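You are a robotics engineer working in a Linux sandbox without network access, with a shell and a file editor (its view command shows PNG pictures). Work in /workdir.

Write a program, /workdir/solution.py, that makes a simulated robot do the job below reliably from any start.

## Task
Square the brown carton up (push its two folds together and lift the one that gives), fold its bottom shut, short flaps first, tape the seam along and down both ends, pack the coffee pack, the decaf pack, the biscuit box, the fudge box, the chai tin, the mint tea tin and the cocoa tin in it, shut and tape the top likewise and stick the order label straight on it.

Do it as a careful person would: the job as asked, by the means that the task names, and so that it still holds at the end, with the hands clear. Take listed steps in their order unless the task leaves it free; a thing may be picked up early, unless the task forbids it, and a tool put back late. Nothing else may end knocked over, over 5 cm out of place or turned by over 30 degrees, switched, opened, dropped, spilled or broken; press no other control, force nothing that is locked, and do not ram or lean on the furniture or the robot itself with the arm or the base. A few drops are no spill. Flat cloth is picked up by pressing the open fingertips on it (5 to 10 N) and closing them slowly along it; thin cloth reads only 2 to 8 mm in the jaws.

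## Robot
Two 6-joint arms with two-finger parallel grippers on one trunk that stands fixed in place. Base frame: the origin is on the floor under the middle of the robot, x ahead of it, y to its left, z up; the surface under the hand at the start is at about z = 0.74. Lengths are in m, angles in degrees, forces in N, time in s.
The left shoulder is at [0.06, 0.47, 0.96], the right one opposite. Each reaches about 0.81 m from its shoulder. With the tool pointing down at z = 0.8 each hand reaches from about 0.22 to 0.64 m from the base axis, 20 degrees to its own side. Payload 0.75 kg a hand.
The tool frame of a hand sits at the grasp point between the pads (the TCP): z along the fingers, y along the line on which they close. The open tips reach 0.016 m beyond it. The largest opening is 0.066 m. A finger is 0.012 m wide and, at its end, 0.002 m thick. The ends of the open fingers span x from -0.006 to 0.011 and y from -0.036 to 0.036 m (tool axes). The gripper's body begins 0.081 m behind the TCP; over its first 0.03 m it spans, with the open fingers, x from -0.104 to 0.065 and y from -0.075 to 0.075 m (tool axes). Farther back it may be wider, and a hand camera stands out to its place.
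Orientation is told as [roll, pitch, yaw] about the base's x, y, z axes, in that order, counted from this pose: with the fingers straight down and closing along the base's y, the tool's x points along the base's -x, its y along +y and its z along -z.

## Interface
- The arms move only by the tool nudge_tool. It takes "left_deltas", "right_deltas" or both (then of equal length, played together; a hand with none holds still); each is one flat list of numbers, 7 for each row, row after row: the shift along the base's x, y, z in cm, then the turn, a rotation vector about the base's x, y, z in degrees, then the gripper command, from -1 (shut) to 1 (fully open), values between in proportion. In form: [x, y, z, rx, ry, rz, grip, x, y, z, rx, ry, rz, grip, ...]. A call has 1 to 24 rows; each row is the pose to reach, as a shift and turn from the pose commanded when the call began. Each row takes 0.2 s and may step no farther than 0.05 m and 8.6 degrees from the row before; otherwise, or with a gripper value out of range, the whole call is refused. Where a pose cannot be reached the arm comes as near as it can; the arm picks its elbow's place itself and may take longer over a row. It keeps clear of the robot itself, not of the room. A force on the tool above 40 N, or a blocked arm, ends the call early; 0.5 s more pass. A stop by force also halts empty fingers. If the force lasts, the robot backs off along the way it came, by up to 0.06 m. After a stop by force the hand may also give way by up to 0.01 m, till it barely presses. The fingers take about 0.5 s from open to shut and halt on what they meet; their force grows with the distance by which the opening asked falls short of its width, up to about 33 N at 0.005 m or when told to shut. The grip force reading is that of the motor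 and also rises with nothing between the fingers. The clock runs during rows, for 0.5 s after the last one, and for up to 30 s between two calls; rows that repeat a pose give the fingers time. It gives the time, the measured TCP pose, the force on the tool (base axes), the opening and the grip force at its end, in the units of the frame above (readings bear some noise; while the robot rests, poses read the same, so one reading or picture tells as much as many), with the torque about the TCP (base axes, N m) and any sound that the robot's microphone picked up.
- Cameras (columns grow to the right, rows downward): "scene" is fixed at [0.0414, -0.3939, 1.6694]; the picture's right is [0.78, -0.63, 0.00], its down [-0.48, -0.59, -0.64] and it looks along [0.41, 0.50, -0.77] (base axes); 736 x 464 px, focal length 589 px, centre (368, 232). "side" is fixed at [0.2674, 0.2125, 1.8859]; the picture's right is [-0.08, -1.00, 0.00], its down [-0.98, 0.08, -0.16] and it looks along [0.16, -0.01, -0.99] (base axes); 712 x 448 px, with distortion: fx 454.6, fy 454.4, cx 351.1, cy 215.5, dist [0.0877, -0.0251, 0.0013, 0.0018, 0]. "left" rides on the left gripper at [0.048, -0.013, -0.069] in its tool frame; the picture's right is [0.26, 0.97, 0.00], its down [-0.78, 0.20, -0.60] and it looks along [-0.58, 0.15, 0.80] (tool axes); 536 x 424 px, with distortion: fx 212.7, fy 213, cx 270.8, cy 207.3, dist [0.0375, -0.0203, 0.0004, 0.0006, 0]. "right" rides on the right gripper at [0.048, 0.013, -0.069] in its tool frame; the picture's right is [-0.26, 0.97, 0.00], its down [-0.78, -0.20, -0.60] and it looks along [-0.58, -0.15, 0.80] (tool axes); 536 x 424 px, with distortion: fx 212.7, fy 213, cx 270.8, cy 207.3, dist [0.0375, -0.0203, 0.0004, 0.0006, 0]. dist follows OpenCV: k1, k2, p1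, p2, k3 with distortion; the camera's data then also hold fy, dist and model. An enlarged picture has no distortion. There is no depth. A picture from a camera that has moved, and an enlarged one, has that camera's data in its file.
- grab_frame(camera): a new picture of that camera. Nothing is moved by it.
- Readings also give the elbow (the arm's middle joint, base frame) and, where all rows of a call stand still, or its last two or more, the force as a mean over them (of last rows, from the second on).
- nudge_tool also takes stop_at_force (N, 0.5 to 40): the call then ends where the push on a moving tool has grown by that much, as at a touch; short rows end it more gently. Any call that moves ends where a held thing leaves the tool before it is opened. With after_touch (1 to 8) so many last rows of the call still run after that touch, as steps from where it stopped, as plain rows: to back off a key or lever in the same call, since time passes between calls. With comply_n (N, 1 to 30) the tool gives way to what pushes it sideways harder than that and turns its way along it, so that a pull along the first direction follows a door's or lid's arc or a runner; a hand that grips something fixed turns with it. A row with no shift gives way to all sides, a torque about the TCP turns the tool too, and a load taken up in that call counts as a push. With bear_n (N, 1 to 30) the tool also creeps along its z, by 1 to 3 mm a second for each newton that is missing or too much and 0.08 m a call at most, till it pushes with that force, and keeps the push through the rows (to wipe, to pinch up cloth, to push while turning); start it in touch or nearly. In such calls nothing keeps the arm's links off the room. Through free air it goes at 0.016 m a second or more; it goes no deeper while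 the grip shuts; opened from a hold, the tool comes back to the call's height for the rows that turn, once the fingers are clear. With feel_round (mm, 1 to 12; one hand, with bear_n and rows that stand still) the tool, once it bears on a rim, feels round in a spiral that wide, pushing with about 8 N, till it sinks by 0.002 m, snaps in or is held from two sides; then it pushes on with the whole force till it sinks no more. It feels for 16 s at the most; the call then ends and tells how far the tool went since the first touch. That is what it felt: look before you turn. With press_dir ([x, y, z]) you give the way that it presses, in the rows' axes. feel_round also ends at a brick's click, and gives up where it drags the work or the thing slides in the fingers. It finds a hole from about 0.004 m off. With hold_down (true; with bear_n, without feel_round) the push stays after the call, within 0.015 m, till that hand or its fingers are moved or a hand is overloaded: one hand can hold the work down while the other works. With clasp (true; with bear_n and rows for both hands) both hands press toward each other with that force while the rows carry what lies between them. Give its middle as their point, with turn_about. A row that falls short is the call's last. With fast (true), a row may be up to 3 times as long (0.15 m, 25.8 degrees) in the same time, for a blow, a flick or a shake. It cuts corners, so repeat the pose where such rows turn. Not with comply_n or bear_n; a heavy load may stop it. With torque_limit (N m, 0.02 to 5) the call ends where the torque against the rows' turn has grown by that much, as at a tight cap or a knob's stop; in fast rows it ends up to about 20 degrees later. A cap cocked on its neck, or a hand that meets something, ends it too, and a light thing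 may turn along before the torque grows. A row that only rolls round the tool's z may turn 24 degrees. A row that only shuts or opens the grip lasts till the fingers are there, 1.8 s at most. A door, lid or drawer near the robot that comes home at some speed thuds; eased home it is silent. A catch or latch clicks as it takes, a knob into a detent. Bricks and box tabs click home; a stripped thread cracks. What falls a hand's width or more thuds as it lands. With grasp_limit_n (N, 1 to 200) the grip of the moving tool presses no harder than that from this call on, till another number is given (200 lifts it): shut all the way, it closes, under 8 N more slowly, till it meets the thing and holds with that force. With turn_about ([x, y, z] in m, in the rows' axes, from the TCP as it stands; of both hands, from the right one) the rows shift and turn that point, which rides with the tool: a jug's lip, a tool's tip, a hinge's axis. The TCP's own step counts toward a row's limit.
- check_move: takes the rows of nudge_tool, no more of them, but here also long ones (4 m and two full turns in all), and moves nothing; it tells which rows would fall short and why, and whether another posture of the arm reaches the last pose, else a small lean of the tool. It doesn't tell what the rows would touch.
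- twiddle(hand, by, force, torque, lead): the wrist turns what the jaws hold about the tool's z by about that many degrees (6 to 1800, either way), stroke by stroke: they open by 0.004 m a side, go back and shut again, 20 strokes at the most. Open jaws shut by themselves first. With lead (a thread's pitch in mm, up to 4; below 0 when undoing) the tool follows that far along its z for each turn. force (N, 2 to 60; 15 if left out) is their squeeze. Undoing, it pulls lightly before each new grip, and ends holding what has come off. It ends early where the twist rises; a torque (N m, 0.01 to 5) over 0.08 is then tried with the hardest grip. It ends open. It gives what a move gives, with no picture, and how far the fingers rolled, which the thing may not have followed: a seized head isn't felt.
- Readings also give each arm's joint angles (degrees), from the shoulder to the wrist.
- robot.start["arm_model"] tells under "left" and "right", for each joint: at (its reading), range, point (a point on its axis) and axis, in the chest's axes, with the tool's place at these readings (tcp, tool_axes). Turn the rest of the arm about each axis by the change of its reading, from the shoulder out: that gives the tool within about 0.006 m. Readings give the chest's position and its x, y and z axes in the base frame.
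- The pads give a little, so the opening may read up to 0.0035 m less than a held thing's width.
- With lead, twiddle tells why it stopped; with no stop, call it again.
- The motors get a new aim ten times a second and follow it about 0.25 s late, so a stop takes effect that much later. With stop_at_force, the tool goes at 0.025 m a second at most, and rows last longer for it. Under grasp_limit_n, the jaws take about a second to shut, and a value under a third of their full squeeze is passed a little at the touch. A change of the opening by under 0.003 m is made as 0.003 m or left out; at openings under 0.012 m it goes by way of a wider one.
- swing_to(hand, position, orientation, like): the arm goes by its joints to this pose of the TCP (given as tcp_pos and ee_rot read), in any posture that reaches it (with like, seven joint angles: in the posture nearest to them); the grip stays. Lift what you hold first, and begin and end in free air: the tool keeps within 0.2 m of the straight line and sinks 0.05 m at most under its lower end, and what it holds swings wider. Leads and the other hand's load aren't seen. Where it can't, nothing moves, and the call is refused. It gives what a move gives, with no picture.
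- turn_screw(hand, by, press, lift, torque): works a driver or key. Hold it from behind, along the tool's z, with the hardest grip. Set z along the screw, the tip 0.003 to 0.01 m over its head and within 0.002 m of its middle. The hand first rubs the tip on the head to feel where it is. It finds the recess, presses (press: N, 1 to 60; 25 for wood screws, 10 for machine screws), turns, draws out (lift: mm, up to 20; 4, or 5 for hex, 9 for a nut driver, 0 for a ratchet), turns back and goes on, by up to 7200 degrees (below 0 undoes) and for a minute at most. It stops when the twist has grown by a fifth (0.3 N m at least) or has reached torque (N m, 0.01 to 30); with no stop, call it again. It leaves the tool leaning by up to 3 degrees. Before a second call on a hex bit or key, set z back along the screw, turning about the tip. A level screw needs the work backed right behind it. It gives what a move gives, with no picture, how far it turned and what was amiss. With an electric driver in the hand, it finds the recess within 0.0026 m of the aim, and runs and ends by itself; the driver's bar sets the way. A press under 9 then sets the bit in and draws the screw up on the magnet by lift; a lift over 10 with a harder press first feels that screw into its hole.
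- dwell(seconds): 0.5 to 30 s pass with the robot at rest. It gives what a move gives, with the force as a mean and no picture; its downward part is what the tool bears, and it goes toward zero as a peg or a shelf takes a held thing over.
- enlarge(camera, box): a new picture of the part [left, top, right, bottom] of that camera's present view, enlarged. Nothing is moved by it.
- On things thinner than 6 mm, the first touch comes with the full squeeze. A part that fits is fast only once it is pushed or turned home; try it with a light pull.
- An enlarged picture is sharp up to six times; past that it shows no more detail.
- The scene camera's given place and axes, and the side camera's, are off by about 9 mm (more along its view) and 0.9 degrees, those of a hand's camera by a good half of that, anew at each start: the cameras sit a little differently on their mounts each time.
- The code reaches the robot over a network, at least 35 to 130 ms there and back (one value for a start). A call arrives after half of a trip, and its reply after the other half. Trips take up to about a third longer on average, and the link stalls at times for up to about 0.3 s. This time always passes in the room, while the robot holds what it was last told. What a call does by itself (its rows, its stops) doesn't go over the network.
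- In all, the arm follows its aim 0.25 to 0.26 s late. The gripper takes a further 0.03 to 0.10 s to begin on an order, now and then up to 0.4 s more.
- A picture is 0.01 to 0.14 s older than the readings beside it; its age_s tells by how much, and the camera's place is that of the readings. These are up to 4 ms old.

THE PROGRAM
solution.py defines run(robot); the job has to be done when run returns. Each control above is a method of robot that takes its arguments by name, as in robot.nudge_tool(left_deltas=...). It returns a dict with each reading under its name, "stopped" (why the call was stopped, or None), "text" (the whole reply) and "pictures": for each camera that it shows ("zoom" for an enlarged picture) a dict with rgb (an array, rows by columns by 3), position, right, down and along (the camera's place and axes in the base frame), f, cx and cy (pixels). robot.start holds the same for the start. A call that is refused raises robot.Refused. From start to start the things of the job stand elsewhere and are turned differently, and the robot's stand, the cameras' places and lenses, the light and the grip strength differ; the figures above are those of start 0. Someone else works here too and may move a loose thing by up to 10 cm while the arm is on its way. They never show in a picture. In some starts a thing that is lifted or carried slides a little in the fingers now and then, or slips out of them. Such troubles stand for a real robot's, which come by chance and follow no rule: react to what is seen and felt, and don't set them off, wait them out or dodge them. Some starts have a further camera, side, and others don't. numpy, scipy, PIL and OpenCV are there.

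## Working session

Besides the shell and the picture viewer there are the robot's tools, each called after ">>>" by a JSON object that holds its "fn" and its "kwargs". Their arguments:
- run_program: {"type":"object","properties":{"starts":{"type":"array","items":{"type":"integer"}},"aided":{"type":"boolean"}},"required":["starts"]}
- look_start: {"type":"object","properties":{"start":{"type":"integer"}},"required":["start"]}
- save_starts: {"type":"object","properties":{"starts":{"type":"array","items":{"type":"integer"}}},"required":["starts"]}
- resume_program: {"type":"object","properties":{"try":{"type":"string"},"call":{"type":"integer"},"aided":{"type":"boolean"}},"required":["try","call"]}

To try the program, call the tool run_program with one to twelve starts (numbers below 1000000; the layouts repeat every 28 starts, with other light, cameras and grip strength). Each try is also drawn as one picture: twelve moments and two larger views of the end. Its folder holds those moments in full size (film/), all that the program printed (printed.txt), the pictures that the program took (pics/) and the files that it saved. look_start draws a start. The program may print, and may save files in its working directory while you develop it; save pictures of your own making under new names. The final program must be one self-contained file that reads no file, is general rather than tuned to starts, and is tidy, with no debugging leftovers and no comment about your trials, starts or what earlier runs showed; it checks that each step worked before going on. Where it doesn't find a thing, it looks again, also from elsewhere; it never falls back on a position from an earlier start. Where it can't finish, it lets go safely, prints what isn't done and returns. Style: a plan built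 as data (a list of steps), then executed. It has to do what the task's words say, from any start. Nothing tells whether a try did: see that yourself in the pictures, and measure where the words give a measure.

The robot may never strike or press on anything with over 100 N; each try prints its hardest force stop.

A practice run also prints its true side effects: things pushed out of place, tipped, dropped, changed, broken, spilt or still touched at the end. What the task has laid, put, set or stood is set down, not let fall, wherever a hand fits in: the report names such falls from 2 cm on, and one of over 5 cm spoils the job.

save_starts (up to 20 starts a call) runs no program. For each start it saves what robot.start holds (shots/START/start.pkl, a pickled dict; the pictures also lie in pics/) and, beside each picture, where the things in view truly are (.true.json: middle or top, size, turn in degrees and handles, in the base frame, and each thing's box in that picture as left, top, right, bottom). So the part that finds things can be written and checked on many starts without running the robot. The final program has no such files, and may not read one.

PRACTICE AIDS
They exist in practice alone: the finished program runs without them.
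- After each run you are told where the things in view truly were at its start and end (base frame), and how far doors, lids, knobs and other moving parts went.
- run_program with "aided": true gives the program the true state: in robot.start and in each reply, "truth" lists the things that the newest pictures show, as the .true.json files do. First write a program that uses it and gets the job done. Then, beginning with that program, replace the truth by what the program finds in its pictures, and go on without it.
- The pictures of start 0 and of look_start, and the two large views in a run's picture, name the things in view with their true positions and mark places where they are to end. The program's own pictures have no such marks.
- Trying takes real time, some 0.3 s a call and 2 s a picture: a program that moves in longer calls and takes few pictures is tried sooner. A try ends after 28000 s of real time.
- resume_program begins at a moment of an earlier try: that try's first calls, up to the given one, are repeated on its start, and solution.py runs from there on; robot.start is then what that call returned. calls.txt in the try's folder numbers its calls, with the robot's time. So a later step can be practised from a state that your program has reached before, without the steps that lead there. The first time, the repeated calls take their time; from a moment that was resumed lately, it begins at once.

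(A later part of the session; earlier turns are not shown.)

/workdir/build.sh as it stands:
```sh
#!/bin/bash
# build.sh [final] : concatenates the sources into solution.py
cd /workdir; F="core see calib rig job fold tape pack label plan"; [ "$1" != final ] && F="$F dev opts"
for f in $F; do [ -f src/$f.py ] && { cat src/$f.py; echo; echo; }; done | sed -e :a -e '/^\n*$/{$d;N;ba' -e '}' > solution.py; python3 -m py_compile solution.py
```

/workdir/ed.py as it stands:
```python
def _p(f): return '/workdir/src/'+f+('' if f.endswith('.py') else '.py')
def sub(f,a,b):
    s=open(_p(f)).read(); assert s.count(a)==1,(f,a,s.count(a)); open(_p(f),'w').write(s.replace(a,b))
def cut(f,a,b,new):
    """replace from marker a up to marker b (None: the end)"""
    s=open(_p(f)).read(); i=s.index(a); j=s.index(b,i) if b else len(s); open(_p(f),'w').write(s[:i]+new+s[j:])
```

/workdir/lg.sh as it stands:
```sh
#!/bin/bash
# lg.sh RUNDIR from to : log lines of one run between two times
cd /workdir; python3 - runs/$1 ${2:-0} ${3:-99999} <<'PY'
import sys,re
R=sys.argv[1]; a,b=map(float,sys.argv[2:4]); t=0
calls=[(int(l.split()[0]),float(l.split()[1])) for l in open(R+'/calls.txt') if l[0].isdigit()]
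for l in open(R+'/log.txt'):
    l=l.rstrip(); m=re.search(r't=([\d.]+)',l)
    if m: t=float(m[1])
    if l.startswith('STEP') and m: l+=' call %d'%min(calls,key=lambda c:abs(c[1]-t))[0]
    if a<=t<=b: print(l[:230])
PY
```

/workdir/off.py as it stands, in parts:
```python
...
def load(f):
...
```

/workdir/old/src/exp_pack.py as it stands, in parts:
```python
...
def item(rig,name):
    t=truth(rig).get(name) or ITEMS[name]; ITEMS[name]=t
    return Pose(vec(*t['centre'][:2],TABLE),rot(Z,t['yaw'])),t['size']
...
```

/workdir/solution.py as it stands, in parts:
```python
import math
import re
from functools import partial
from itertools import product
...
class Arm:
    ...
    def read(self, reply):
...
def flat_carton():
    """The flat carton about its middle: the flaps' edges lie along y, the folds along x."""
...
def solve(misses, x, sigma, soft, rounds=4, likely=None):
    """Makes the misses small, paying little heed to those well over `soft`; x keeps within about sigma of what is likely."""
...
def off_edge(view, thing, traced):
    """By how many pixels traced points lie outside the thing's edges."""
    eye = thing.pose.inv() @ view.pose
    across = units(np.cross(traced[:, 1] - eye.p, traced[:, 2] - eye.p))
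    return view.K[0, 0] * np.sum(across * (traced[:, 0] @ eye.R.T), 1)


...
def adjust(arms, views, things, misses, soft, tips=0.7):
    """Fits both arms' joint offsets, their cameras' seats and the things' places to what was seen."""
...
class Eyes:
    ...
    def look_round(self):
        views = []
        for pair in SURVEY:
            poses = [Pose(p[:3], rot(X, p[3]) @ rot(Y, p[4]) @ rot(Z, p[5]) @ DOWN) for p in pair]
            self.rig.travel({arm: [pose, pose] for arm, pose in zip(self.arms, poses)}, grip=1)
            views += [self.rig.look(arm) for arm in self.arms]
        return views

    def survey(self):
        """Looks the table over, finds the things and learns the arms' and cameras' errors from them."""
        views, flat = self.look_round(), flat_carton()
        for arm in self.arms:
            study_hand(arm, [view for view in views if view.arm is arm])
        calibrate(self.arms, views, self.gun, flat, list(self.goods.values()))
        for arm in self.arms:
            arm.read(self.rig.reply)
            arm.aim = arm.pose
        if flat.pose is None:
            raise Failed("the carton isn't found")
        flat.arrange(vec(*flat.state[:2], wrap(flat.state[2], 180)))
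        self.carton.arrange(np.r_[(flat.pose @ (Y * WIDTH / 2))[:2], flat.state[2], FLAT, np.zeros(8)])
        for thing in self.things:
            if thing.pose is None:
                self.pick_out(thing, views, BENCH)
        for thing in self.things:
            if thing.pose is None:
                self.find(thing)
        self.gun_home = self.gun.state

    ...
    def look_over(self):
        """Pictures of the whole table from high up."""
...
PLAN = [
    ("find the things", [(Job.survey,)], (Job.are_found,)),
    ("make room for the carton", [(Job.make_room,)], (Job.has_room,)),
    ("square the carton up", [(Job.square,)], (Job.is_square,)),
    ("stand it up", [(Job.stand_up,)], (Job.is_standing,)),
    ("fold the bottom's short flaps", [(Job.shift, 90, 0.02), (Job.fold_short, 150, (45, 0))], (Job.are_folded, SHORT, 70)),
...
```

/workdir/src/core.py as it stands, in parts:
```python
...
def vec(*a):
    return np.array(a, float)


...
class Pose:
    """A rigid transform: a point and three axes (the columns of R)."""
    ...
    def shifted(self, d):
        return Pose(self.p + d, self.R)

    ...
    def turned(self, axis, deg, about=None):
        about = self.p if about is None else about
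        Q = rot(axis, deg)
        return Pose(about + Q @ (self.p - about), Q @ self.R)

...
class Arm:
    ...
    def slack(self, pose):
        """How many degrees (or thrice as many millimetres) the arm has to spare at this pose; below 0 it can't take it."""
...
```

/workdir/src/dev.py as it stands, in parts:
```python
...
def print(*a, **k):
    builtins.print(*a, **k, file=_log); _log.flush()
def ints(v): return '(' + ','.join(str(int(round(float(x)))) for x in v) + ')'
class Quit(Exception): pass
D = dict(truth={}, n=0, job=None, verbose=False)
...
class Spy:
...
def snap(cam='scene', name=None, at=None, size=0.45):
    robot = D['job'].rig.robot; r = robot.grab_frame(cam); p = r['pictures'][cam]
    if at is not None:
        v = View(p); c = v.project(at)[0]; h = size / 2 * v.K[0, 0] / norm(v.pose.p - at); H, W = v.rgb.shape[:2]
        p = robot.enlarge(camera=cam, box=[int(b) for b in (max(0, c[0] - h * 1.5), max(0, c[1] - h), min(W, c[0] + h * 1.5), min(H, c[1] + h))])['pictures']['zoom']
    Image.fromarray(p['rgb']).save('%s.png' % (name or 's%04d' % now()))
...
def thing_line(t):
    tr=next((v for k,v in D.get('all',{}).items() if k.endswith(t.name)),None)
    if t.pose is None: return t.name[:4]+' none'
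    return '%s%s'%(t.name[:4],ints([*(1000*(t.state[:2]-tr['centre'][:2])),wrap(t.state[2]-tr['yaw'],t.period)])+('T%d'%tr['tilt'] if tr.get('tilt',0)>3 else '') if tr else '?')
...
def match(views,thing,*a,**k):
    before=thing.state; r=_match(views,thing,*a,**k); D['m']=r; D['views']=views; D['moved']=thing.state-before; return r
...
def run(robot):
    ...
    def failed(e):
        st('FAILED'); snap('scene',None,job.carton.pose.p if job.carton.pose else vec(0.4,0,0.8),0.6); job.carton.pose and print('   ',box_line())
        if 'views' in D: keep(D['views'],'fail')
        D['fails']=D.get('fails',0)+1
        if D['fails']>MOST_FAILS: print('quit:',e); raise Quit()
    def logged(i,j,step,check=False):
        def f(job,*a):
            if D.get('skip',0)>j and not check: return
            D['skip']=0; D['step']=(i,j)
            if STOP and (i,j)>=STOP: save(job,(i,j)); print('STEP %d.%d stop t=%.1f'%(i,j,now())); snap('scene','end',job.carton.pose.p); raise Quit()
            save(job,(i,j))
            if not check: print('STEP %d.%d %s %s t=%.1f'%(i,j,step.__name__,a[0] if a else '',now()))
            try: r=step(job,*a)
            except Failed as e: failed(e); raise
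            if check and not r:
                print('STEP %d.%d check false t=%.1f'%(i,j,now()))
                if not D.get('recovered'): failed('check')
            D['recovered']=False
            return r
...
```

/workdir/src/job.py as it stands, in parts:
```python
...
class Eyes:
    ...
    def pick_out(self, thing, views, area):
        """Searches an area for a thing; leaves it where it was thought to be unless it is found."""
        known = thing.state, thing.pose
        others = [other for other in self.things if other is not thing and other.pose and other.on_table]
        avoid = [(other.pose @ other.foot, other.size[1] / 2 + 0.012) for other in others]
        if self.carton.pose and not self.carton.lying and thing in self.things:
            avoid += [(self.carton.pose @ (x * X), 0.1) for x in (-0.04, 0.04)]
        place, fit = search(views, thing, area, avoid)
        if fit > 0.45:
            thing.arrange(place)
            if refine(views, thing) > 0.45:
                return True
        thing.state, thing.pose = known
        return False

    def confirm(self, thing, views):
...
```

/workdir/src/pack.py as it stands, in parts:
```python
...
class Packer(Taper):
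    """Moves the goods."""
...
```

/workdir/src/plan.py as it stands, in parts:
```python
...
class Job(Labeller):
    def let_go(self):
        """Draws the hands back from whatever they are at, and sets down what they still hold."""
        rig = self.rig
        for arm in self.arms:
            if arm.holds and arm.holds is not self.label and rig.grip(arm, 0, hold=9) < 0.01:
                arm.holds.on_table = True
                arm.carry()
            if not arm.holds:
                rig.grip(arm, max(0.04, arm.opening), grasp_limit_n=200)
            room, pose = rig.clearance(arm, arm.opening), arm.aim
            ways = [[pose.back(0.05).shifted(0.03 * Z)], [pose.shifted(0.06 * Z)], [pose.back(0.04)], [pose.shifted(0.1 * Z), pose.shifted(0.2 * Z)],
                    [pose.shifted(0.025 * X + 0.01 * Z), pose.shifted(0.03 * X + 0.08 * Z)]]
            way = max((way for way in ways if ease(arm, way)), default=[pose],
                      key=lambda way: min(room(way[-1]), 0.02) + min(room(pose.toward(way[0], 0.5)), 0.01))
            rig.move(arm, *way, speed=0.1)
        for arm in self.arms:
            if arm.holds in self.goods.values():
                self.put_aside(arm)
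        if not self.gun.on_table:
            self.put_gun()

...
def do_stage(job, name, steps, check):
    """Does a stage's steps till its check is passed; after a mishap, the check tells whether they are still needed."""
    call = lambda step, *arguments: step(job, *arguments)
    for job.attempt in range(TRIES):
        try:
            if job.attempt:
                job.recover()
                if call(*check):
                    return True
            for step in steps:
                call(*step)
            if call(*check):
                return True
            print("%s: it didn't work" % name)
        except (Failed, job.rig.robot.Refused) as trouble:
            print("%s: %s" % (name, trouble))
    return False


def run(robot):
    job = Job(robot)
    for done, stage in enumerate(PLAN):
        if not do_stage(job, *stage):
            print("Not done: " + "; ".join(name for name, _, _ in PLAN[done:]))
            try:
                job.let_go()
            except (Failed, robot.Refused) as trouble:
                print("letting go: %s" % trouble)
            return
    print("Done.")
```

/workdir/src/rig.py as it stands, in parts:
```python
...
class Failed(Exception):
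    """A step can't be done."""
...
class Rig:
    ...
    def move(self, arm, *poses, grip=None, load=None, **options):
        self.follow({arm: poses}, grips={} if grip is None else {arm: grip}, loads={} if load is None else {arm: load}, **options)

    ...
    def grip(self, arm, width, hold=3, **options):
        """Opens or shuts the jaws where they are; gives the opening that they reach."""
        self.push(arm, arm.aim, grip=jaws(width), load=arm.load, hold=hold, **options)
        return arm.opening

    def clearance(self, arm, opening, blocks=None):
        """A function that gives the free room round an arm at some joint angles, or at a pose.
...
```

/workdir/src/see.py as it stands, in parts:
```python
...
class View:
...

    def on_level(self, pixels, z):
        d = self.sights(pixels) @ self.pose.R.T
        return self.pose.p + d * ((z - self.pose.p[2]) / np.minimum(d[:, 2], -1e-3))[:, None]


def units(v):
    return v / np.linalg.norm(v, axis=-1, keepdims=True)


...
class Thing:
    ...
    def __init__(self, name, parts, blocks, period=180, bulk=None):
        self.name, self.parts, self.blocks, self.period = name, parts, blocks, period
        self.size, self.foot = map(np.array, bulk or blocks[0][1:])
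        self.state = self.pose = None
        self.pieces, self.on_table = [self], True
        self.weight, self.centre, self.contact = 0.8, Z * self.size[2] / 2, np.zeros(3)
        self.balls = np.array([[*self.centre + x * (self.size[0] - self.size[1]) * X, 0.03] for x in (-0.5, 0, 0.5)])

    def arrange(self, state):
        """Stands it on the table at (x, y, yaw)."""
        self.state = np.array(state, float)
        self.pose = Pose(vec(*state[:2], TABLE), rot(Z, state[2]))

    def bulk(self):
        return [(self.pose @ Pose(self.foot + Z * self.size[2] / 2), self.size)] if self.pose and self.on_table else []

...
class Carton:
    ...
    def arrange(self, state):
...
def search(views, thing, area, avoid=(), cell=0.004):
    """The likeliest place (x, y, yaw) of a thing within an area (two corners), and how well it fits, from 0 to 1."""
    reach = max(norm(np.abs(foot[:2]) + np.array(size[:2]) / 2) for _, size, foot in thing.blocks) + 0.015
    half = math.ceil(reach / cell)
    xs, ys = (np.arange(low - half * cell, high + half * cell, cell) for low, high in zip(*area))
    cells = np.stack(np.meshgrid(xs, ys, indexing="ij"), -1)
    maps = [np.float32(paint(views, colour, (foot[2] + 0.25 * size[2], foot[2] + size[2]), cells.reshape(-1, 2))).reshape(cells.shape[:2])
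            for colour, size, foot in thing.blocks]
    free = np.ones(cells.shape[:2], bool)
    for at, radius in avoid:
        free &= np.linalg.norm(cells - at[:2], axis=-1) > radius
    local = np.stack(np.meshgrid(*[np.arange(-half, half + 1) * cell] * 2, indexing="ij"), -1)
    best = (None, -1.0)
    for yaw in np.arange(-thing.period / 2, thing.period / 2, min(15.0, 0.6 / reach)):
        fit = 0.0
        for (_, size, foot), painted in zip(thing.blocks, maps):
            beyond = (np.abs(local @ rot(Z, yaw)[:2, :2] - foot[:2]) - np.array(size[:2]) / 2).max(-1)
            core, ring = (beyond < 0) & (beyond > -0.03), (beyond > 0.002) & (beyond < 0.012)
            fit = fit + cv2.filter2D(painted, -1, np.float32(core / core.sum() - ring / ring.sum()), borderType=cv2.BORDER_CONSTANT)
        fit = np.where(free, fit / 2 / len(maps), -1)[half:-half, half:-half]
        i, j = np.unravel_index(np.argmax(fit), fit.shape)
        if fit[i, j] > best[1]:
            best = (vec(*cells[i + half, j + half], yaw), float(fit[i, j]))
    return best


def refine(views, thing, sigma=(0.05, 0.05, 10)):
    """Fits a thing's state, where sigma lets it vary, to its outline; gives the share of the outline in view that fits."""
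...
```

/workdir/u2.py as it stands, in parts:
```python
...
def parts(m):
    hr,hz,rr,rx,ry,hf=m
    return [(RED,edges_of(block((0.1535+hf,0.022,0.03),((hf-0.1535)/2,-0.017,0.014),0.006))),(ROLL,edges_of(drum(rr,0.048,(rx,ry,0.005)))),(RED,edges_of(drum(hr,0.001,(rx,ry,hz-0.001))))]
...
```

```bash
cd /workdir; tail -20 runs/180_start37/log.txt | cut -c1-140; cat src/calib.py
```

```text
     t=259.7 roller (-84,-2,5) tilt 2.7 skew 0.3 pitch 39 F(2,-4,6) load 14.5 o22.1 left (-1,-1,5) rip
     t=260.9 roller (-108,-1,4) tilt 2.7 skew 0.3 pitch 36 F(3,-3,6) load 15.0 o22.1 left (-1,-1,5) rip
     t=262.5 roller (-114,-2,27) tilt -0.2 skew -0.1 pitch 33 F(2,-2,0) load 0.0 o21.8 left (-1,-1,5) 
     t=264.3 roller (-146,1,-2) tilt -0.6 skew 0.2 pitch 29 F(0,2,2) load 0.0 o21.8 left (-1,-1,5) 
   check t=264 q0.73 gun (3,-1,3) [-0.   7.   1.1] err (2,3,-1) yaw 1.0 tilt 0.8
     t=265.4 roller (-147,-1,-13) tilt 0.1 skew 0.1 pitch 30 F(2,-1,-1) load 0.0 o21.8 left (-1,-1,5) 
     t=266.6 roller (-124,-1,-13) tilt -0.3 skew -1.4 pitch 30 F(-7,5,2) load 7.0 o22.7 left (-4,-5,4) rip
     t=267.4 roller (-123,-1,-15) tilt -0.5 skew -1.5 pitch 30 F(-6,3,3) load 7.0 o22.4 left (-4,-5,4) 
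     t=268.4 roller (-123,-1,-25) tilt -0.7 skew -1.9 pitch 30 F(-6,2,3) load 7.6 o22.7 left (-5,-5,4) 
     t=269.2 roller (-122,-1,-36) tilt -0.7 skew -1.8 pitch 30 F(-5,2,2) load 8.2 o22.7 left (-6,-6,4) rip
     t=270.4 roller (-121,-1,-39) tilt -0.2 skew -2.5 pitch 36 F(-2,0,-1) load 6.0 o22.7 left (-6,-6,4) 
     t=271.5 roller (-120,1,-30) tilt -0.1 skew -1.8 pitch 41 F(-2,1,0) load 4.0 o22.7 left (-6,-5,5) 
     t=272.5 roller (-120,2,-30) tilt -0.3 skew -1.7 pitch 47 F(-3,4,2) load 4.0 o22.7 left (-6,-5,5) 
  >> t=273.5 heard: snap
     t=273.5 roller (-122,0,-32) tilt -0.3 skew -2.2 pitch 52 F(-5,4,4) load 5.0 o22.7 left (-6,-5,5) 
     t=275.1 roller (-166,0,-42) tilt -0.3 skew -0.4 pitch 50 F(1,-2,1) load 0.0 o22.7 left (-3,-3,4) 
     t=276.7 roller (-167,2,37) tilt -0.1 skew -0.3 pitch 50 F(2,-4,-2) load 0.0 o22.7 left (-3,-3,4) 
     t=279.0 roller (-167,2,37) tilt -0.2 skew -0.3 pitch 50 F(2,-4,-2) load 0.0 o22.7 left (2,-2,-3) 
     t=281.3 roller (-167,2,37) tilt -0.3 skew -0.4 pitch 50 F(2,-4,-1) load 0.0 o22.7 left (-1,0,6) 
STEP 5.4 stop t=281.3
# ---------------------------------------------------------------- calibration

BENCH = ((0.2, -0.7), (0.8, 0.8))  # the part of the table that the arms can work on
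FINGERTIPS = np.array([[0.0085, -0.0328, 0.016], [0.0085, 0.0328, 0.016]])
ARM_SIGMA = np.r_[np.full(6, 3.0), np.full(3, 0.005), np.full(3, 0.4)]


def around(at, radius):
    return (at[0] - radius, at[1] - radius), (at[0] + radius, at[1] + radius)


def study_hand(arm, views):
    """Learns a hand camera's colour balance and where it sees the open fingers."""
    arm.grey = np.median(np.vstack([view.grey() for view in views]), 0)
    bright = np.sort([view.rgb.max(2) for view in views], 0)[-2] / arm.grey.mean()
    dark = cv2.resize(np.float32(bright), None, fx=4, fy=4, interpolation=cv2.INTER_CUBIC) < 0.65
    outlines = sorted(cv2.findContours(np.uint8(dark), cv2.RETR_EXTERNAL, cv2.CHAIN_APPROX_NONE)[0], key=len)[-2:]
    outlines = sorted(((c[:, 0] + 0.5) / 4 for c in outlines), key=lambda c: c[:, 0].mean())
    arm.tips = views[0].sights([c[np.argmax(c @ vec(0.55 * inward + 0.25 * arm.side, -1))] for c, inward in zip(outlines, (1, -1))])
    arm.clear = cv2.dilate(np.uint8(cv2.GaussianBlur(bright, (3, 3), 0) < 0.55), np.ones((3, 3))) == 0
    for view in views:
        view.balance(arm.grey)
        view.clear = arm.clear


def tip_misses(view):
    seen = (view.arm.lens @ view.in_hand).inv() @ FINGERTIPS
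    return view.K[0, 0] * (seen[:, :2] / seen[:, 2:] - view.arm.tips[:, :2] / view.arm.tips[:, 2:]).ravel()


def adjust(arms, views, things, misses, soft, tips=0.7):
    """Fits both arms' joint offsets, their cameras' seats and the things' places to what was seen."""
    own = [next(view for view in views if view.arm is arm) for arm in arms]

    def all_misses(x):
        for arm, numbers in zip(arms, x[:24].reshape(2, 12)):
            arm.offsets, arm.lens = numbers[:6], Pose(numbers[6:9], from_turn(numbers[9:]))
        for view in views:
            view.place()
        for thing, place in zip(things, x[24:].reshape(-1, 3)):
            thing.arrange(place)
        return np.concatenate([misses()] + [tip_misses(view) * soft / tips for view in own] * 4)

    x = np.concatenate([np.r_[arm.offsets, arm.lens.p, turn_of(arm.lens.R)] for arm in arms] + [thing.state for thing in things])
    sigma = np.r_[ARM_SIGMA, ARM_SIGMA, np.tile([0.05, 0.05, 10], len(things))]
    return solve(all_misses, x, sigma, soft, likely=np.r_[np.zeros(24), x[24:]])[1]


def keep_clear_of(things):
    """Circles on the table that the things fill."""
    return [(thing.pose @ vec(*foot), max(size[:2]) / 2 + 0.03) for thing in things for _, size, foot in thing.blocks]


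def spot(views, thing, avoid):
    """Where most single views find a thing, with each view's own finding; nothing if none does."""
    finds = [(view, *search([view], thing, BENCH, avoid, 0.008)) for view in views]
    finds = [find for find in finds if find[2] > 0.45]
    if not finds:
        return []
    near = lambda find: [other for other in finds if norm(other[1][:2] - find[1][:2]) < 0.08]
    finds = near(max(finds, key=lambda find: sum(fit - 0.4 for _, _, fit in near(find)) + find[2]))
    thing.arrange(max(finds, key=lambda find: find[2])[1])
    return finds


def calibrate(arms, views, gun, carton, items):
    """Finds the things and the arms' errors together; gives the things that it found."""
    sightings = {gun: spot(views, gun, [])}
    taken = keep_clear_of([gun] if gun.pose else [])
    sightings.update({thing: spot(views, thing, taken) for thing in [carton] + items if thing.blocks[0][0] is not BLACK})
    middle = lambda thing: vec(0, 0, thing.blocks[0][2][2] + thing.blocks[0][1][2] / 2)
    marks = [(view, thing, view.project(vec(*place[:2], TABLE) + middle(thing))[0])
             for thing, finds in sightings.items() for view, place, _ in finds]
    things = [thing for thing, finds in sightings.items() if finds]
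    for soft in (10, 3):
        adjust(arms, views, things, lambda: np.concatenate([v.project(t.pose @ middle(t))[0] - px for v, t, px in marks]), soft)
    for thing in things:
        thing.arrange(search(views, thing, around(thing.state, 0.04))[0])
    for reach, soft in ((9, 3.0), (5, 1.2), (3, 0.6)):
        traces = [(view, thing, trace(view, thing, reach)[0]) for view in views for thing in things]
        traces = [t for t in traces if len(t[2]) > 2]
        misses = adjust(arms, views, things, lambda: np.concatenate([off_edge(*t) for t in traces]), soft)
    return misses
```

```bash
cd /workdir; grep -H -E "(confirm|pick_out) (False|True) q[0-9.]+ \w+\(" runs/*/log.txt | python3 -c "
import sys,re,collections
seen=collections.OrderedDict()
for l in sys.stdin:
    m=re.match(r'runs/(\d+)_start(\d+)/log.txt:\s+(\w+) (\w+) q\S+ (\w+)\((-?\d+),(-?\d+)',l)
    if m and m[3]=='pick_out' and m[5]!='orde' : seen.setdefault((int(m[2]),m[5]),[]).append(int(m[1]))
for k in sorted(seen): print(k,sorted(set(seen[k]))[:6])
" | grep -v coff | head -50; python3 -m pyflakes --version; python3 -m vulture --version
```

```text
(0, 'coco') [131]
(0, 'deca') [131]
(0, 'fudg') [131]
(1, 'coco') [131]
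(2, 'coco') [131]
(2, 'deca') [131]
(3, 'coco') [131]
(3, 'fudg') [124, 127, 128, 131]
(4, 'bisc') [141]
(6, 'coco') [119, 120, 121]
(6, 'fudg') [119, 141]
(7, 'tape') [141]
(8, 'mint') [141]
(9, 'bisc') [152]
(9, 'deca') [152]
(9, 'mint') [152]
(10, 'tape') [152]
(11, 'bisc') [167]
(11, 'deca') [167]
(11, 'fudg') [159, 167]
(12, 'bisc') [167]
(12, 'fudg') [152, 167]
(12, 'mint') [167]
(13, 'chai') [152]
(28, 'bisc') [174]
(28, 'deca') [174]
(28, 'fudg') [174]
(29, 'coco') [174]
(29, 'tape') [174]
(30, 'chai') [174]
(30, 'deca') [174]
(31, 'fudg') [174]
(33, 'deca') [167, 173]
(34, 'fudg') [174]
(35, 'tape') [179]
(37, 'deca') [179]
(37, 'mint') [179]
(38, 'bisc') [174]
(38, 'chai') [174]
(38, 'coco') [174]
(38, 'fudg') [174]
(39, 'bisc') [179]
(39, 'fudg') [179]
(40, 'bisc') [179]
(40, 'fudg') [179]
python3.13: No module named pyflakes
python3.13: No module named vulture
```

```bash
cd /workdir; for r in 141_start7 152_start10 174_start29 179_start35; do echo == $r; grep -E "tape\(|take_gun|put_gun|FAILED" runs/$r/log.txt | cut -c1-130; done; python3 - <<'EOF'
import glob,pickle
for r in ('174_start29','179_start35'):
    last=None
    for f in sorted(glob.glob('/workdir/runs/%s/v*.pkl'%r)):
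        t=(pickle.load(open(f,'rb'))['fresh'] or {}).get('red tape gun')
        if t and t['centre'][2]<0.775:
            c=(t['centre'][:2],t['yaw'])
            if last is None or abs(c[0][0]-last[0][0])+abs(c[0][1]-last[0][1])>0.004: print(r,f[-18:],c)
            last=c
EOF
```

```text
== 141_start7
    tape(10,5,1) orde(14,4,-90) coff(7,1,1) deca(10,4,0) bisc(11,6,3) fudg(9,3,0) chai(6,2,1) mint(8,4,1) coco(11,4,-1) est (448,-
STEP 5.2 take_gun  t=168.8
   confirm True q0.87 tape(11,6,0)
   confirm True q0.87 tape(11,6,0)
   confirm True q0.87 tape(10,6,0)
STEP 5.4 put_gun  t=234.2
   confirm True q0.86 tape(10,6,1)
   FAILED t=275.0 | l p(452,54,844) e(0,0,0) r0.0 F(3,-2,0) o0.0 | r p(378,-160,848) e(0,0,0) r0.0 F(2,2,-3) o0.0
STEP 16.2 take_gun  t=713.1
   pick_out True q0.90 tape(11,6,1)
   confirm True q0.90 tape(11,6,1)
   confirm True q0.90 tape(11,6,1)
   confirm True q0.90 tape(11,6,1)
   confirm True q0.88 tape(11,7,1)
STEP 16.4 put_gun  t=777.8
   confirm True q0.87 tape(10,5,1)
== 152_start10
    tape(-6,-5,0) orde(-4,-8,88) coff(-3,1,0) deca(-2,0,0) bisc(-4,-2,0) fudg(-3,-1,-1) chai(-2,1,0) mint(-3,-1,-6) coco(-2,0,-1) 
   FAILED t=69.8 | l p(466,256,838) e(2,2,-3) r0.7 F(0,0,-3) o7.2 | r p(447,-157,853) e(3,1,0) r0.3 F(0,1,-4) o66.0
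   FAILED t=97.4 | l p(426,209,838) e(4,1,-3) r0.7 F(0,0,-4) o7.2 | r p(457,-203,853) e(2,0,0) r0.3 F(0,1,-5) o66.0
STEP 5.2 take_gun  t=226.3
   pick_out True q0.90 tape(-6,-6,0)
   confirm True q0.90 tape(-6,-6,0)
   confirm True q0.90 tape(-6,-6,0)
   confirm True q0.92 tape(-5,-7,0)
   confirm True q0.88 tape(-6,-8,0)
   FAILED t=265.8 | l p(341,-16,945) e(-2,4,3) r0.8 F(1,-1,16) o65.6 | r p(544,-85,1100) e(-1,-3,11) r0.9 F(-11,-6,-9) o21.6
   confirm True q0.84 tape(-6,-6,-1)
   FAILED t=323.9 | l p(383,215,1071) e(2,0,2) r1.0 F(6,-1,0) o65.6 | r p(371,-265,1124) e(2,-1,5) r0.6 F(2,2,-1) o65.6
== 174_start29
    tape(-1,2,0) orde(-1,1,-90) coff(-1,2,0) deca(-1,2,-1) bisc(0,3,-1) fudg(0,2,0) chai(0,3,-1) mint(0,3,0) coco(-1,2,0) est (425
STEP 5.2 take_gun  t=207.2
   confirm True q0.89 tape(3,4,0)
   confirm True q0.90 tape(4,4,0)
   confirm True q0.83 tape(3,4,0)
   FAILED t=224.4 | l p(340,-19,942) e(0,0,0) r0.0 F(-1,1,3) o66.0 | r p(424,-397,856) e(0,0,0) r0.0 F(1,0,1) o0.0
STEP 5.2 take_gun  t=274.6
   confirm True q0.72 tape(1,11,-9)
   confirm True q0.71 tape(1,10,-9)
   pick_out True q0.83 tape(2,5,0)
   confirm True q0.83 tape(2,5,0)
   confirm True q0.82 tape(2,5,0)
STEP 5.4 put_gun  t=355.6
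   confirm True q0.88 tape(3,4,1)
STEP 16.2 take_gun  t=945.8
   confirm True q0.90 tape(4,4,0)
   confirm True q0.86 tape(3,4,1)
STEP 16.4 put_gun  t=1025.6
   confirm True q0.89 tape(4,3,0)
== 179_start35
    tape(9,5,1) orde(12,5,-90) coff(5,1,0) deca(7,4,0) bisc(7,5,1) fudg(6,2,0) chai(3,1,0) mint(6,2,1) coco(8,3,-1) est (446,-8,74
STEP 5.2 take_gun  t=201.8
   pick_out True q0.90 tape(11,5,1)
   confirm True q0.90 tape(11,5,1)
   confirm True q0.89 tape(11,5,1)
   confirm True q0.89 tape(11,5,1)
   confirm True q0.90 tape(11,6,1)
STEP 5.4 put_gun  t=269.0
   confirm True q0.90 tape(10,5,0)
STEP 16.2 take_gun  t=800.9
   confirm True q0.91 tape(10,6,0)
   confirm True q0.92 tape(10,6,0)
STEP 16.4 put_gun  t=868.9
   confirm True q0.89 tape(10,6,1)
174_start29 /v0052_confirm.pkl ([0.464, -0.376], 10.0)
174_start29 t29/v0224_fail.pkl ([0.454, -0.387], 16.0)
174_start29 /v0375_confirm.pkl ([0.456, -0.372], 15.0)
179_start35 /v0053_confirm.pkl ([0.414, -0.326], 10.0)
179_start35 35/v0178_watch.pkl ([0.412, -0.347], 5.0)
179_start35 /v0283_confirm.pkl ([0.412, -0.329], 10.0)
```

```bash
cd /workdir; cat > /tmp/e.py <<'EOF'
from ed import *
sub('core','import math\nimport re\n','''"""Squares up, shuts, tapes, packs and labels a carton with two arms, by what the hands' cameras show.

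From the bottom up: geometry, a model of the soft arms, finding things in pictures, calibration, moving,
the job's steps with their checks, and at the end the PLAN that lists them and `run`, which carries it out.
"""
import math
import re
''')
sub('calib','''    return solve(all_misses, x, sigma, soft, likely=np.r_[np.zeros(24), x[24:]])[1]''','''    solve(all_misses, x, sigma, soft, likely=np.r_[np.zeros(24), x[24:]])''')
sub('calib','''"""Finds the things and the arms' errors together; gives the things that it found."""''','''"""Finds the things and the arms' errors together; a thing that isn't found is left without a pose."""''')
sub('calib','''        misses = adjust(arms, views, things, lambda: np.concatenate([off_edge(*t) for t in traces]), soft)
    return misses''','''        adjust(arms, views, things, lambda: np.concatenate([off_edge(*t) for t in traces]), soft)''')
sub('job','''        views, flat = self.look_round(), flat_carton()
''','''        views, flat = self.look_round() + (self.look_over() if self.attempt else []), flat_carton()
''')
EOF
./py /tmp/e.py; ./build.sh final; python3 - <<'EOF'
import ast,re,collections
src=open('/workdir/solution.py').read(); t=ast.parse(src)
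words=collections.Counter(re.findall(r'[A-Za-z_]\w*',src))
defs=set()
for n in ast.walk(t):
    if isinstance(n,(ast.FunctionDef,ast.ClassDef)): defs.add(n.name)
    if isinstance(n,ast.Name) and isinstance(n.ctx,ast.Store): defs.add(n.id)
    if isinstance(n,ast.Attribute) and isinstance(n.ctx,ast.Store): defs.add(n.attr)
    if isinstance(n,ast.alias): defs.add(n.asname or n.name)
    if isinstance(n,ast.arg): defs.add(n.arg)
print('once:',[d for d in defs if words[d]<2])
loads={n.attr for n in ast.walk(t) if isinstance(n,ast.Attribute) and isinstance(n.ctx,ast.Load)}
print('attrs never read:',{n.attr for n in ast.walk(t) if isinstance(n,ast.Attribute) and isinstance(n.ctx,ast.Store)}-loads)
for f in ast.walk(t):
    if isinstance(f,ast.FunctionDef):
        st={n.id for n in ast.walk(f) if isinstance(n,ast.Name) and isinstance(n.ctx,ast.Store)}|{a.arg for a in f.args.args}
        ld={n.id for n in ast.walk(f) if isinstance(n,ast.Name) and isinstance(n.ctx,ast.Load)}
        if st-ld-{'_','self'}: print(f.name,st-ld-{'_','self'})
print(len(src.splitlines()),max(map(len,src.splitlines())))
EOF
```

```text
once: ['on_level', '__matmul__']
attrs never read: set()
play {'numbers'}
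2099 156
```

```bash
cd /workdir; grep -h "held thing left" runs/*/log.txt | grep -v '>>' | cut -c1-40 | sort | uniq -c; cat > /tmp/e.py <<'EOF'
from ed import *
cut('see','''
    def on_level(self''','''

def units(v)''','')
sub('see','''        self.pieces, self.on_table = [self], True
''','''        self.pieces, self.on_table, self.has_fallen = [self], True, False
''')
sub('see','''    def bulk(self):
        return [(self.pose @ Pose(self.foot''','''    def tip(self):
        """Lays a packet or a tin on its side, or back on its bottom."""
        (colour, edges), (length, width, height) = self.parts[0], self.size
        self.size, self.centre, self.period = vec(length, height, width), Z * width / 2, 90 if length == height else 180
        self.parts = [(colour, edges[..., [0, 2, 1]] + np.outer([1, 1, 0, 0], [0, -height / 2, width / 2]))]
        self.blocks = [(colour, self.size, self.foot)]

    def bulk(self):
        return [(self.pose @ Pose(self.foot''')
sub('job','''        """Searches an area for a thing; leaves it where it was thought to be unless it is found."""''',
'''        """Searches an area for a thing, on its side too if it has fallen; leaves it where it was thought to be unless it is found."""''')
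sub('job','''        place, fit = search(views, thing, area, avoid)
        if fit > 0.45:
            thing.arrange(place)
            if refine(views, thing) > 0.45:
                return True
        thing.state, thing.pose = known
        return False
''','''
        def best_fit():
            place, fit = search(views, thing, area, avoid)
            thing.arrange(place)
            return refine(views, thing) if fit > 0.45 else 0.0, (thing.state, thing.pose)

        fit, found = best_fit()
        if thing.has_fallen and fit < 0.75:
            thing.tip()
            if best_fit()[0] > max(fit + 0.05, 0.55):
                return True
            thing.tip()
        thing.state, thing.pose = found if fit > 0.45 else known
        return fit > 0.45
''')
sub('plan','''                arm.holds.on_table = True
''','''                arm.holds.on_table, arm.holds.has_fallen = True, arm.holds is not self.gun
''')
sub('plan','''        except (Failed, job.rig.robot.Refused) as trouble:
''','''        except Exception as trouble:
''')
sub('plan','''            except (Failed, robot.Refused) as trouble:
''','''            except Exception as trouble:
''')
sub('see','''    best = (None, -1.0)
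''','''    best = (None, -np.inf)
''')
sub('dev','''            except Failed as e: failed(e); raise
''','''            except Failed as e: failed(e); raise
            except Exception: print(traceback.format_exc()); raise
''')
sub('dev','class Quit(Exception): pass','class Quit(BaseException): pass')
EOF
./py /tmp/e.py; sed -n '/def on_level/,+3p' src/see.py; sed -n '/def sights/,/def units/p' src/see.py
cat > src/opts.py <<'EOF'
STOP=None; MOST_FAILS=5; D["verbose"]=0
_lift=Packer.lift
def lift(self,item,choose):
    arm=_lift(self,item,choose)
    if item.name in ('coffee pack','biscuit box','chai tin') and not item.has_fallen:
        P=arm.aim@arm.in_hand
        for s in (1,-1):
            pose=arm.aim.turned(P.R[:,0],65*s,P@item.centre); pose=pose.shifted(Z*(0.85-pose.p[2]))
            if arm.slack(pose)>1 and self.rig.clearance(arm,0.066)(pose)>0.0: break
        else: print('   no tip'); return arm
        self.rig.move(arm,pose); self.rig.grip(arm,0.066); snap('scene',None,P.p,0.3); print('   dropped',thing_line(item))
        raise Failed('dropped')
    return arm
Packer.lift=lift
STOP=(12,0)
EOF
./build.sh; ./lg.sh 179_start36 340 400 | grep STEP
```

```text
      1 pack the biscuit box: stopped in row 6 (
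      1 pack the cocoa tin: stopped in row 3 (le
      1 pack the cocoa tin: stopped in row 6 (le
      1 pack the coffee pack: stopped in row 5 (
      1 shut and tape the bottom: stopped in row
      1 square the carton up: stopped in row 18 
    def sights(self, pixels):
        """The directions of pixels, in the camera's axes."""
        if not len(pixels):
            return np.zeros((0, 3))
        n = cv2.undistortPoints(np.asarray(pixels, float).reshape(-1, 1, 2), self.K, self.dist).reshape(-1, 2)
        return units(np.column_stack([n, np.ones(len(n))]))


def units(v):
STEP 7.0 watch  t=349.2 call 209
STEP 7.1 shift -55 t=357.5 call 215
STEP 7.2 pack coffee pack t=378.4 call 229
```

>>> {"fn": "resume_program", "kwargs": {"try": "179_start36", "call": 229, "aided": true}}

```text
start 36: the program ran to its end; ended at 757 s after 265 calls; force stops 0; side effects: none; picture: runs/181_start36/film.png
truly, at the start (base frame, m): brown carton middle [0.364, 0.062, 0.742], turned -87.0 degrees; coffee pack middle [0.424, 0.532, 0.757], turned 76.0 degrees; brown carton inside top [0.319, 0.059, 0.828], turned -87.0 degrees; decaf pack middle [0.366, 0.347, 0.757], turned -56.0 degrees; biscuit box middle [0.618, 0.391, 0.755], turned 51.0 degrees; fudge box middle [0.477, 0.355, 0.754], turned 113.0 degrees; chai tin middle [0.338, 0.448, 0.758], turned 178.0 degrees; mint tea tin middle [0.64, 0.121, 0.758], turned 126.0 degrees; cocoa tin middle [0.471, 0.25, 0.758], turned 167.0 degrees; order label middle [0.641, -0.274, 0.815], turned -75.0 degrees; brown carton back wall middle [0.374, -0.108, 0.752], turned to 178.0 degrees (shut 90.0, open 0.0); brown carton back bottom flap middle [0.28, -0.113, 0.752], turned to 0.0 degrees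 (shut 90.0, open 0.0); brown carton left wall middle [0.362, 0.097, 0.749], turned to 2.0 degrees (shut 90.0, open 0.0); brown carton front bottom flap middle [0.27, 0.056, 0.742], turned to 0.0 degrees (shut 90.0, open 0.0); brown carton back top flap middle [0.467, -0.102, 0.752], turned to 0.0 degrees (shut 90.0, open 0.0); brown carton left bottom flap middle [0.272, 0.092, 0.749], turned to 0.0 degrees (shut 90.0, open 0.0)
truly, at the end (base frame, m): brown carton middle [0.462, 0.001, 0.792], turned -55.0 degrees; coffee pack middle [0.409, 0.013, 0.764], turned -56.0 degrees; brown carton inside top [0.391, -0.049, 0.748], turned -55.0 degrees; decaf pack middle [0.474, -0.061, 0.764], turned -55.0 degrees; biscuit box middle [0.321, -0.054, 0.762], turned -54.0 degrees; fudge box middle [0.377, -0.137, 0.761], turned 125.0 degrees; chai tin middle [0.424, -0.105, 0.765], turned -55.0 degrees; mint tea tin middle [0.64, 0.121, 0.758], turned 126.0 degrees; cocoa tin middle [0.472, 0.253, 0.758], turned 170.0 degrees; order label middle [0.641, -0.274, 0.815], turned -75.0 degrees; brown carton front top flap middle [0.461, 0.0, 0.886], turned to 1.0 degrees (shut 90.0, open 0.0); brown carton left top flap middle [0.322, 0.048, 0.882], turned to 0.6 degrees (shut 90.0, open 0.0); brown carton back top flap middle [0.323, -0.103, 0.886], turned to -0.2 degrees (shut 90.0, open 0.0); brown carton right top flap middle [0.463, -0.151, 0.882], turned to -0.0 degrees (shut 90.0, open 0.0); brown carton left wall middle [0.322, 0.048, 0.792], turned to 88.4 degrees (shut 90.0, open 0.0); brown carton back wall middle [0.323, -0.103, 0.792], turned to 91.6 degrees (shut 90.0, open 0.0)
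truly, parts that move: brown carton back wall turns from 90 (shut) to 0 (open) degrees: 178 at the start, 45 to 178 on the way, 91.6 at the end; brown carton back bottom flap turns from 90 (shut) to 0 (open) degrees: 0 at the start, -1.2 to 90.4 on the way, 90.3 at the end; brown carton left wall turns from 90 (shut) to 0 (open) degrees: 2 at the start, 2 to 135 on the way, 88.4 at the end; brown carton front bottom flap turns from 90 (shut) to 0 (open) degrees: 0 at the start, 0 to 90.4 on the way, 90.3 at the end; brown carton back top flap turns from 90 (shut) to 0 (open) degrees: 0 at the start, -1.2 to 0.9 on the way, -0.2 at the end; brown carton left bottom flap turns from 90 (shut) to 0 (open) degrees: 0 at the start, 0 to 154.9 on the way, 90 at the end; brown carton front top flap turns from 90 (shut) to 0 (open) degrees: 0 at the start, 0 to 2.8 on the way, 1 at the end; brown carton left top flap turns from 90 (shut) to 0 (open) degrees: 0 at the start, 0 to 0.7 on the way, 0.6 at the end
```

```bash
cd /workdir; grep -v 'watch\|shift\| est ' runs/181_start36/log.txt | cut -c1-130
```

```text
resume (np.float64(0.0), (7, 2))
STEP 7.2 pack coffee pack t=378.4
   confirm True q0.91 coff(-2,1,0)
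   confirm True q0.93 coff(-2,1,0)
   lifted coffee pack t=394 left g(2,0,32) z(0,0,-100) o47.7
   dropped coff(18,-4,-4)
   FAILED t=398.2 | l p(437,531,852) e(1,-1,2) r0.7 F(-10,0,1) o65.7 | r p(373,-325,1064) e(-1,-2,0) r0.3 F(2,0,-1) o65.5
pack the coffee pack: dropped
   recovered t=417
   pick_out True q0.91 coff(-3,0,0)
STEP 7.3 check false t=420.4
STEP 7.2 pack coffee pack t=427.2
   confirm True q0.91 coff(-3,0,0)
   confirm True q0.93 coff(-2,0,0)
   lifted coffee pack t=440 left g(2,0,32) z(0,0,-100) o47.7
   set down t=455.1 | l p(397,9,787) e(-1,1,-2) r0.1 F(1,-2,-1) o65.7
   inside True fit 0.74 at(-43,50,-79) yaw 0 tilt 0
STEP 8.2 pack decaf pack t=467.9
   confirm True q0.92 deca(-2,0,0)
   confirm True q0.91 deca(-2,-1,0)
   lifted decaf pack t=485 left g(-23,0,32) z(41,0,-91) o47.7
   set down t=499.6 | l p(443,-55,794) e(2,0,4) r0.9 F(-3,4,0) o65.7
   inside True fit 0.74 at(53,54,-79) yaw 1 tilt 0
STEP 9.2 pack biscuit box t=512.6
   confirm True q0.90 bisc(-2,0,0)
   confirm True q0.91 bisc(-2,0,0)
   lifted biscuit box t=527 left g(2,0,28) z(0,0,-100) o43.1
   dropped bisc(-9,10,-1)
   FAILED t=530.5 | l p(608,400,850) e(0,-1,0) r0.8 F(0,0,3) o65.9 | r p(388,-315,1077) e(1,0,4) r0.5 F(0,0,0) o65.5
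pack the biscuit box: dropped
   recovered t=555
   pick_out True q0.90 bisc(-2,1,0)
STEP 9.3 check false t=558.3
STEP 9.2 pack biscuit box t=565.7
   confirm True q0.90 bisc(-2,1,1)
   confirm True q0.91 bisc(-2,1,0)
   lifted biscuit box t=582 left g(2,0,28) z(0,0,-100) o43.1
   set down t=594.0 | l p(330,-43,786) e(-1,-1,0) r0.5 F(2,-2,1) o65.9
   inside True fit 0.56 at(-39,-60,-81) yaw 0 tilt 0
STEP 10.2 pack fudge box t=606.9
   confirm True q0.90 fudg(-1,0,0)
   confirm True q0.90 fudg(-1,0,0)
   lifted fudge box t=624 left g(-16,0,26) z(41,0,-91) o43.5
   set down t=638.9 | l p(381,-114,786) e(1,-1,3) r1.0 F(0,1,2) o65.5
   inside True fit 0.80 at(61,-58,-82) yaw 0 tilt 0
STEP 11.2 pack chai tin t=651.8
   confirm True q0.83 chai(-2,0,0)
   confirm True q0.86 chai(-2,0,0)
   lifted chai tin t=666 left g(-7,0,33) z(54,0,-84) o47.3
   dropped chai(29,70,-33)
   FAILED t=669.6 | l p(350,398,848) e(3,0,-2) r0.6 F(0,0,0) o65.9 | r p(388,-316,1077) e(1,-1,3) r0.7 F(2,0,0) o65.5
pack the chai tin: dropped
   recovered t=688
   pick_out True q0.79 chai(-3,-3,89)
STEP 11.3 check false t=692.7
STEP 11.2 pack chai tin t=699.0
   pick_out True q0.78 chai(3,5,-4)
   confirm True q0.78 chai(3,5,-4)
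   confirm True q0.78 chai(3,5,-3)
   pick_out True q0.81 chai(-3,1,0)
   confirm True q0.81 chai(-3,1,0)
   confirm True q0.82 chai(-3,0,0)
   confirm True q0.84 chai(-3,0,0)
   confirm True q0.81 chai(-2,0,0)
   lifted chai tin t=733 left g(-7,0,33) z(54,0,-84) o47.3
   set down t=749.4 | l p(420,-98,784) e(0,2,1) r0.5 F(3,-5,0) o56.4
   inside True fit 0.73 at(62,-5,-78) yaw 0 tilt 0
STEP 12.0 stop t=757.0
```

```bash
cd /workdir; cat build.sh; cat src/opts.py; wc -l src/*.py; ls runs | tail -5
```

```text
#!/bin/bash
# build.sh [final] : concatenates the sources into solution.py
cd /workdir; F="core see calib rig job fold tape pack label plan"; [ "$1" != final ] && F="$F dev opts"
for f in $F; do [ -f src/$f.py ] && { cat src/$f.py; echo; echo; }; done | sed -e :a -e '/^\n*$/{$d;N;ba' -e '}' > solution.py; python3 -m py_compile solution.py
STOP=None; MOST_FAILS=5; D["verbose"]=0
_lift=Packer.lift
def lift(self,item,choose):
    arm=_lift(self,item,choose)
    if item.name in ('coffee pack','biscuit box','chai tin') and not item.has_fallen:
        P=arm.aim@arm.in_hand
        for s in (1,-1):
            pose=arm.aim.turned(P.R[:,0],65*s,P@item.centre); pose=pose.shifted(Z*(0.85-pose.p[2]))
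            if arm.slack(pose)>1 and self.rig.clearance(arm,0.066)(pose)>0.0: break
        else: print('   no tip'); return arm
        self.rig.move(arm,pose); self.rig.grip(arm,0.066); snap('scene',None,P.p,0.3); print('   dropped',thing_line(item))
        raise Failed('dropped')
    return arm
Packer.lift=lift
STOP=(12,0)
    82 src/calib.py
   254 src/core.py
   212 src/dev.py
   276 src/fold.py
   226 src/job.py
    83 src/label.py
    15 src/opts.py
   255 src/pack.py
    81 src/plan.py
   226 src/rig.py
   449 src/see.py
   159 src/tape.py
  2318 total
179_start39
179_start40
179_start41
180_start37
181_start36
```

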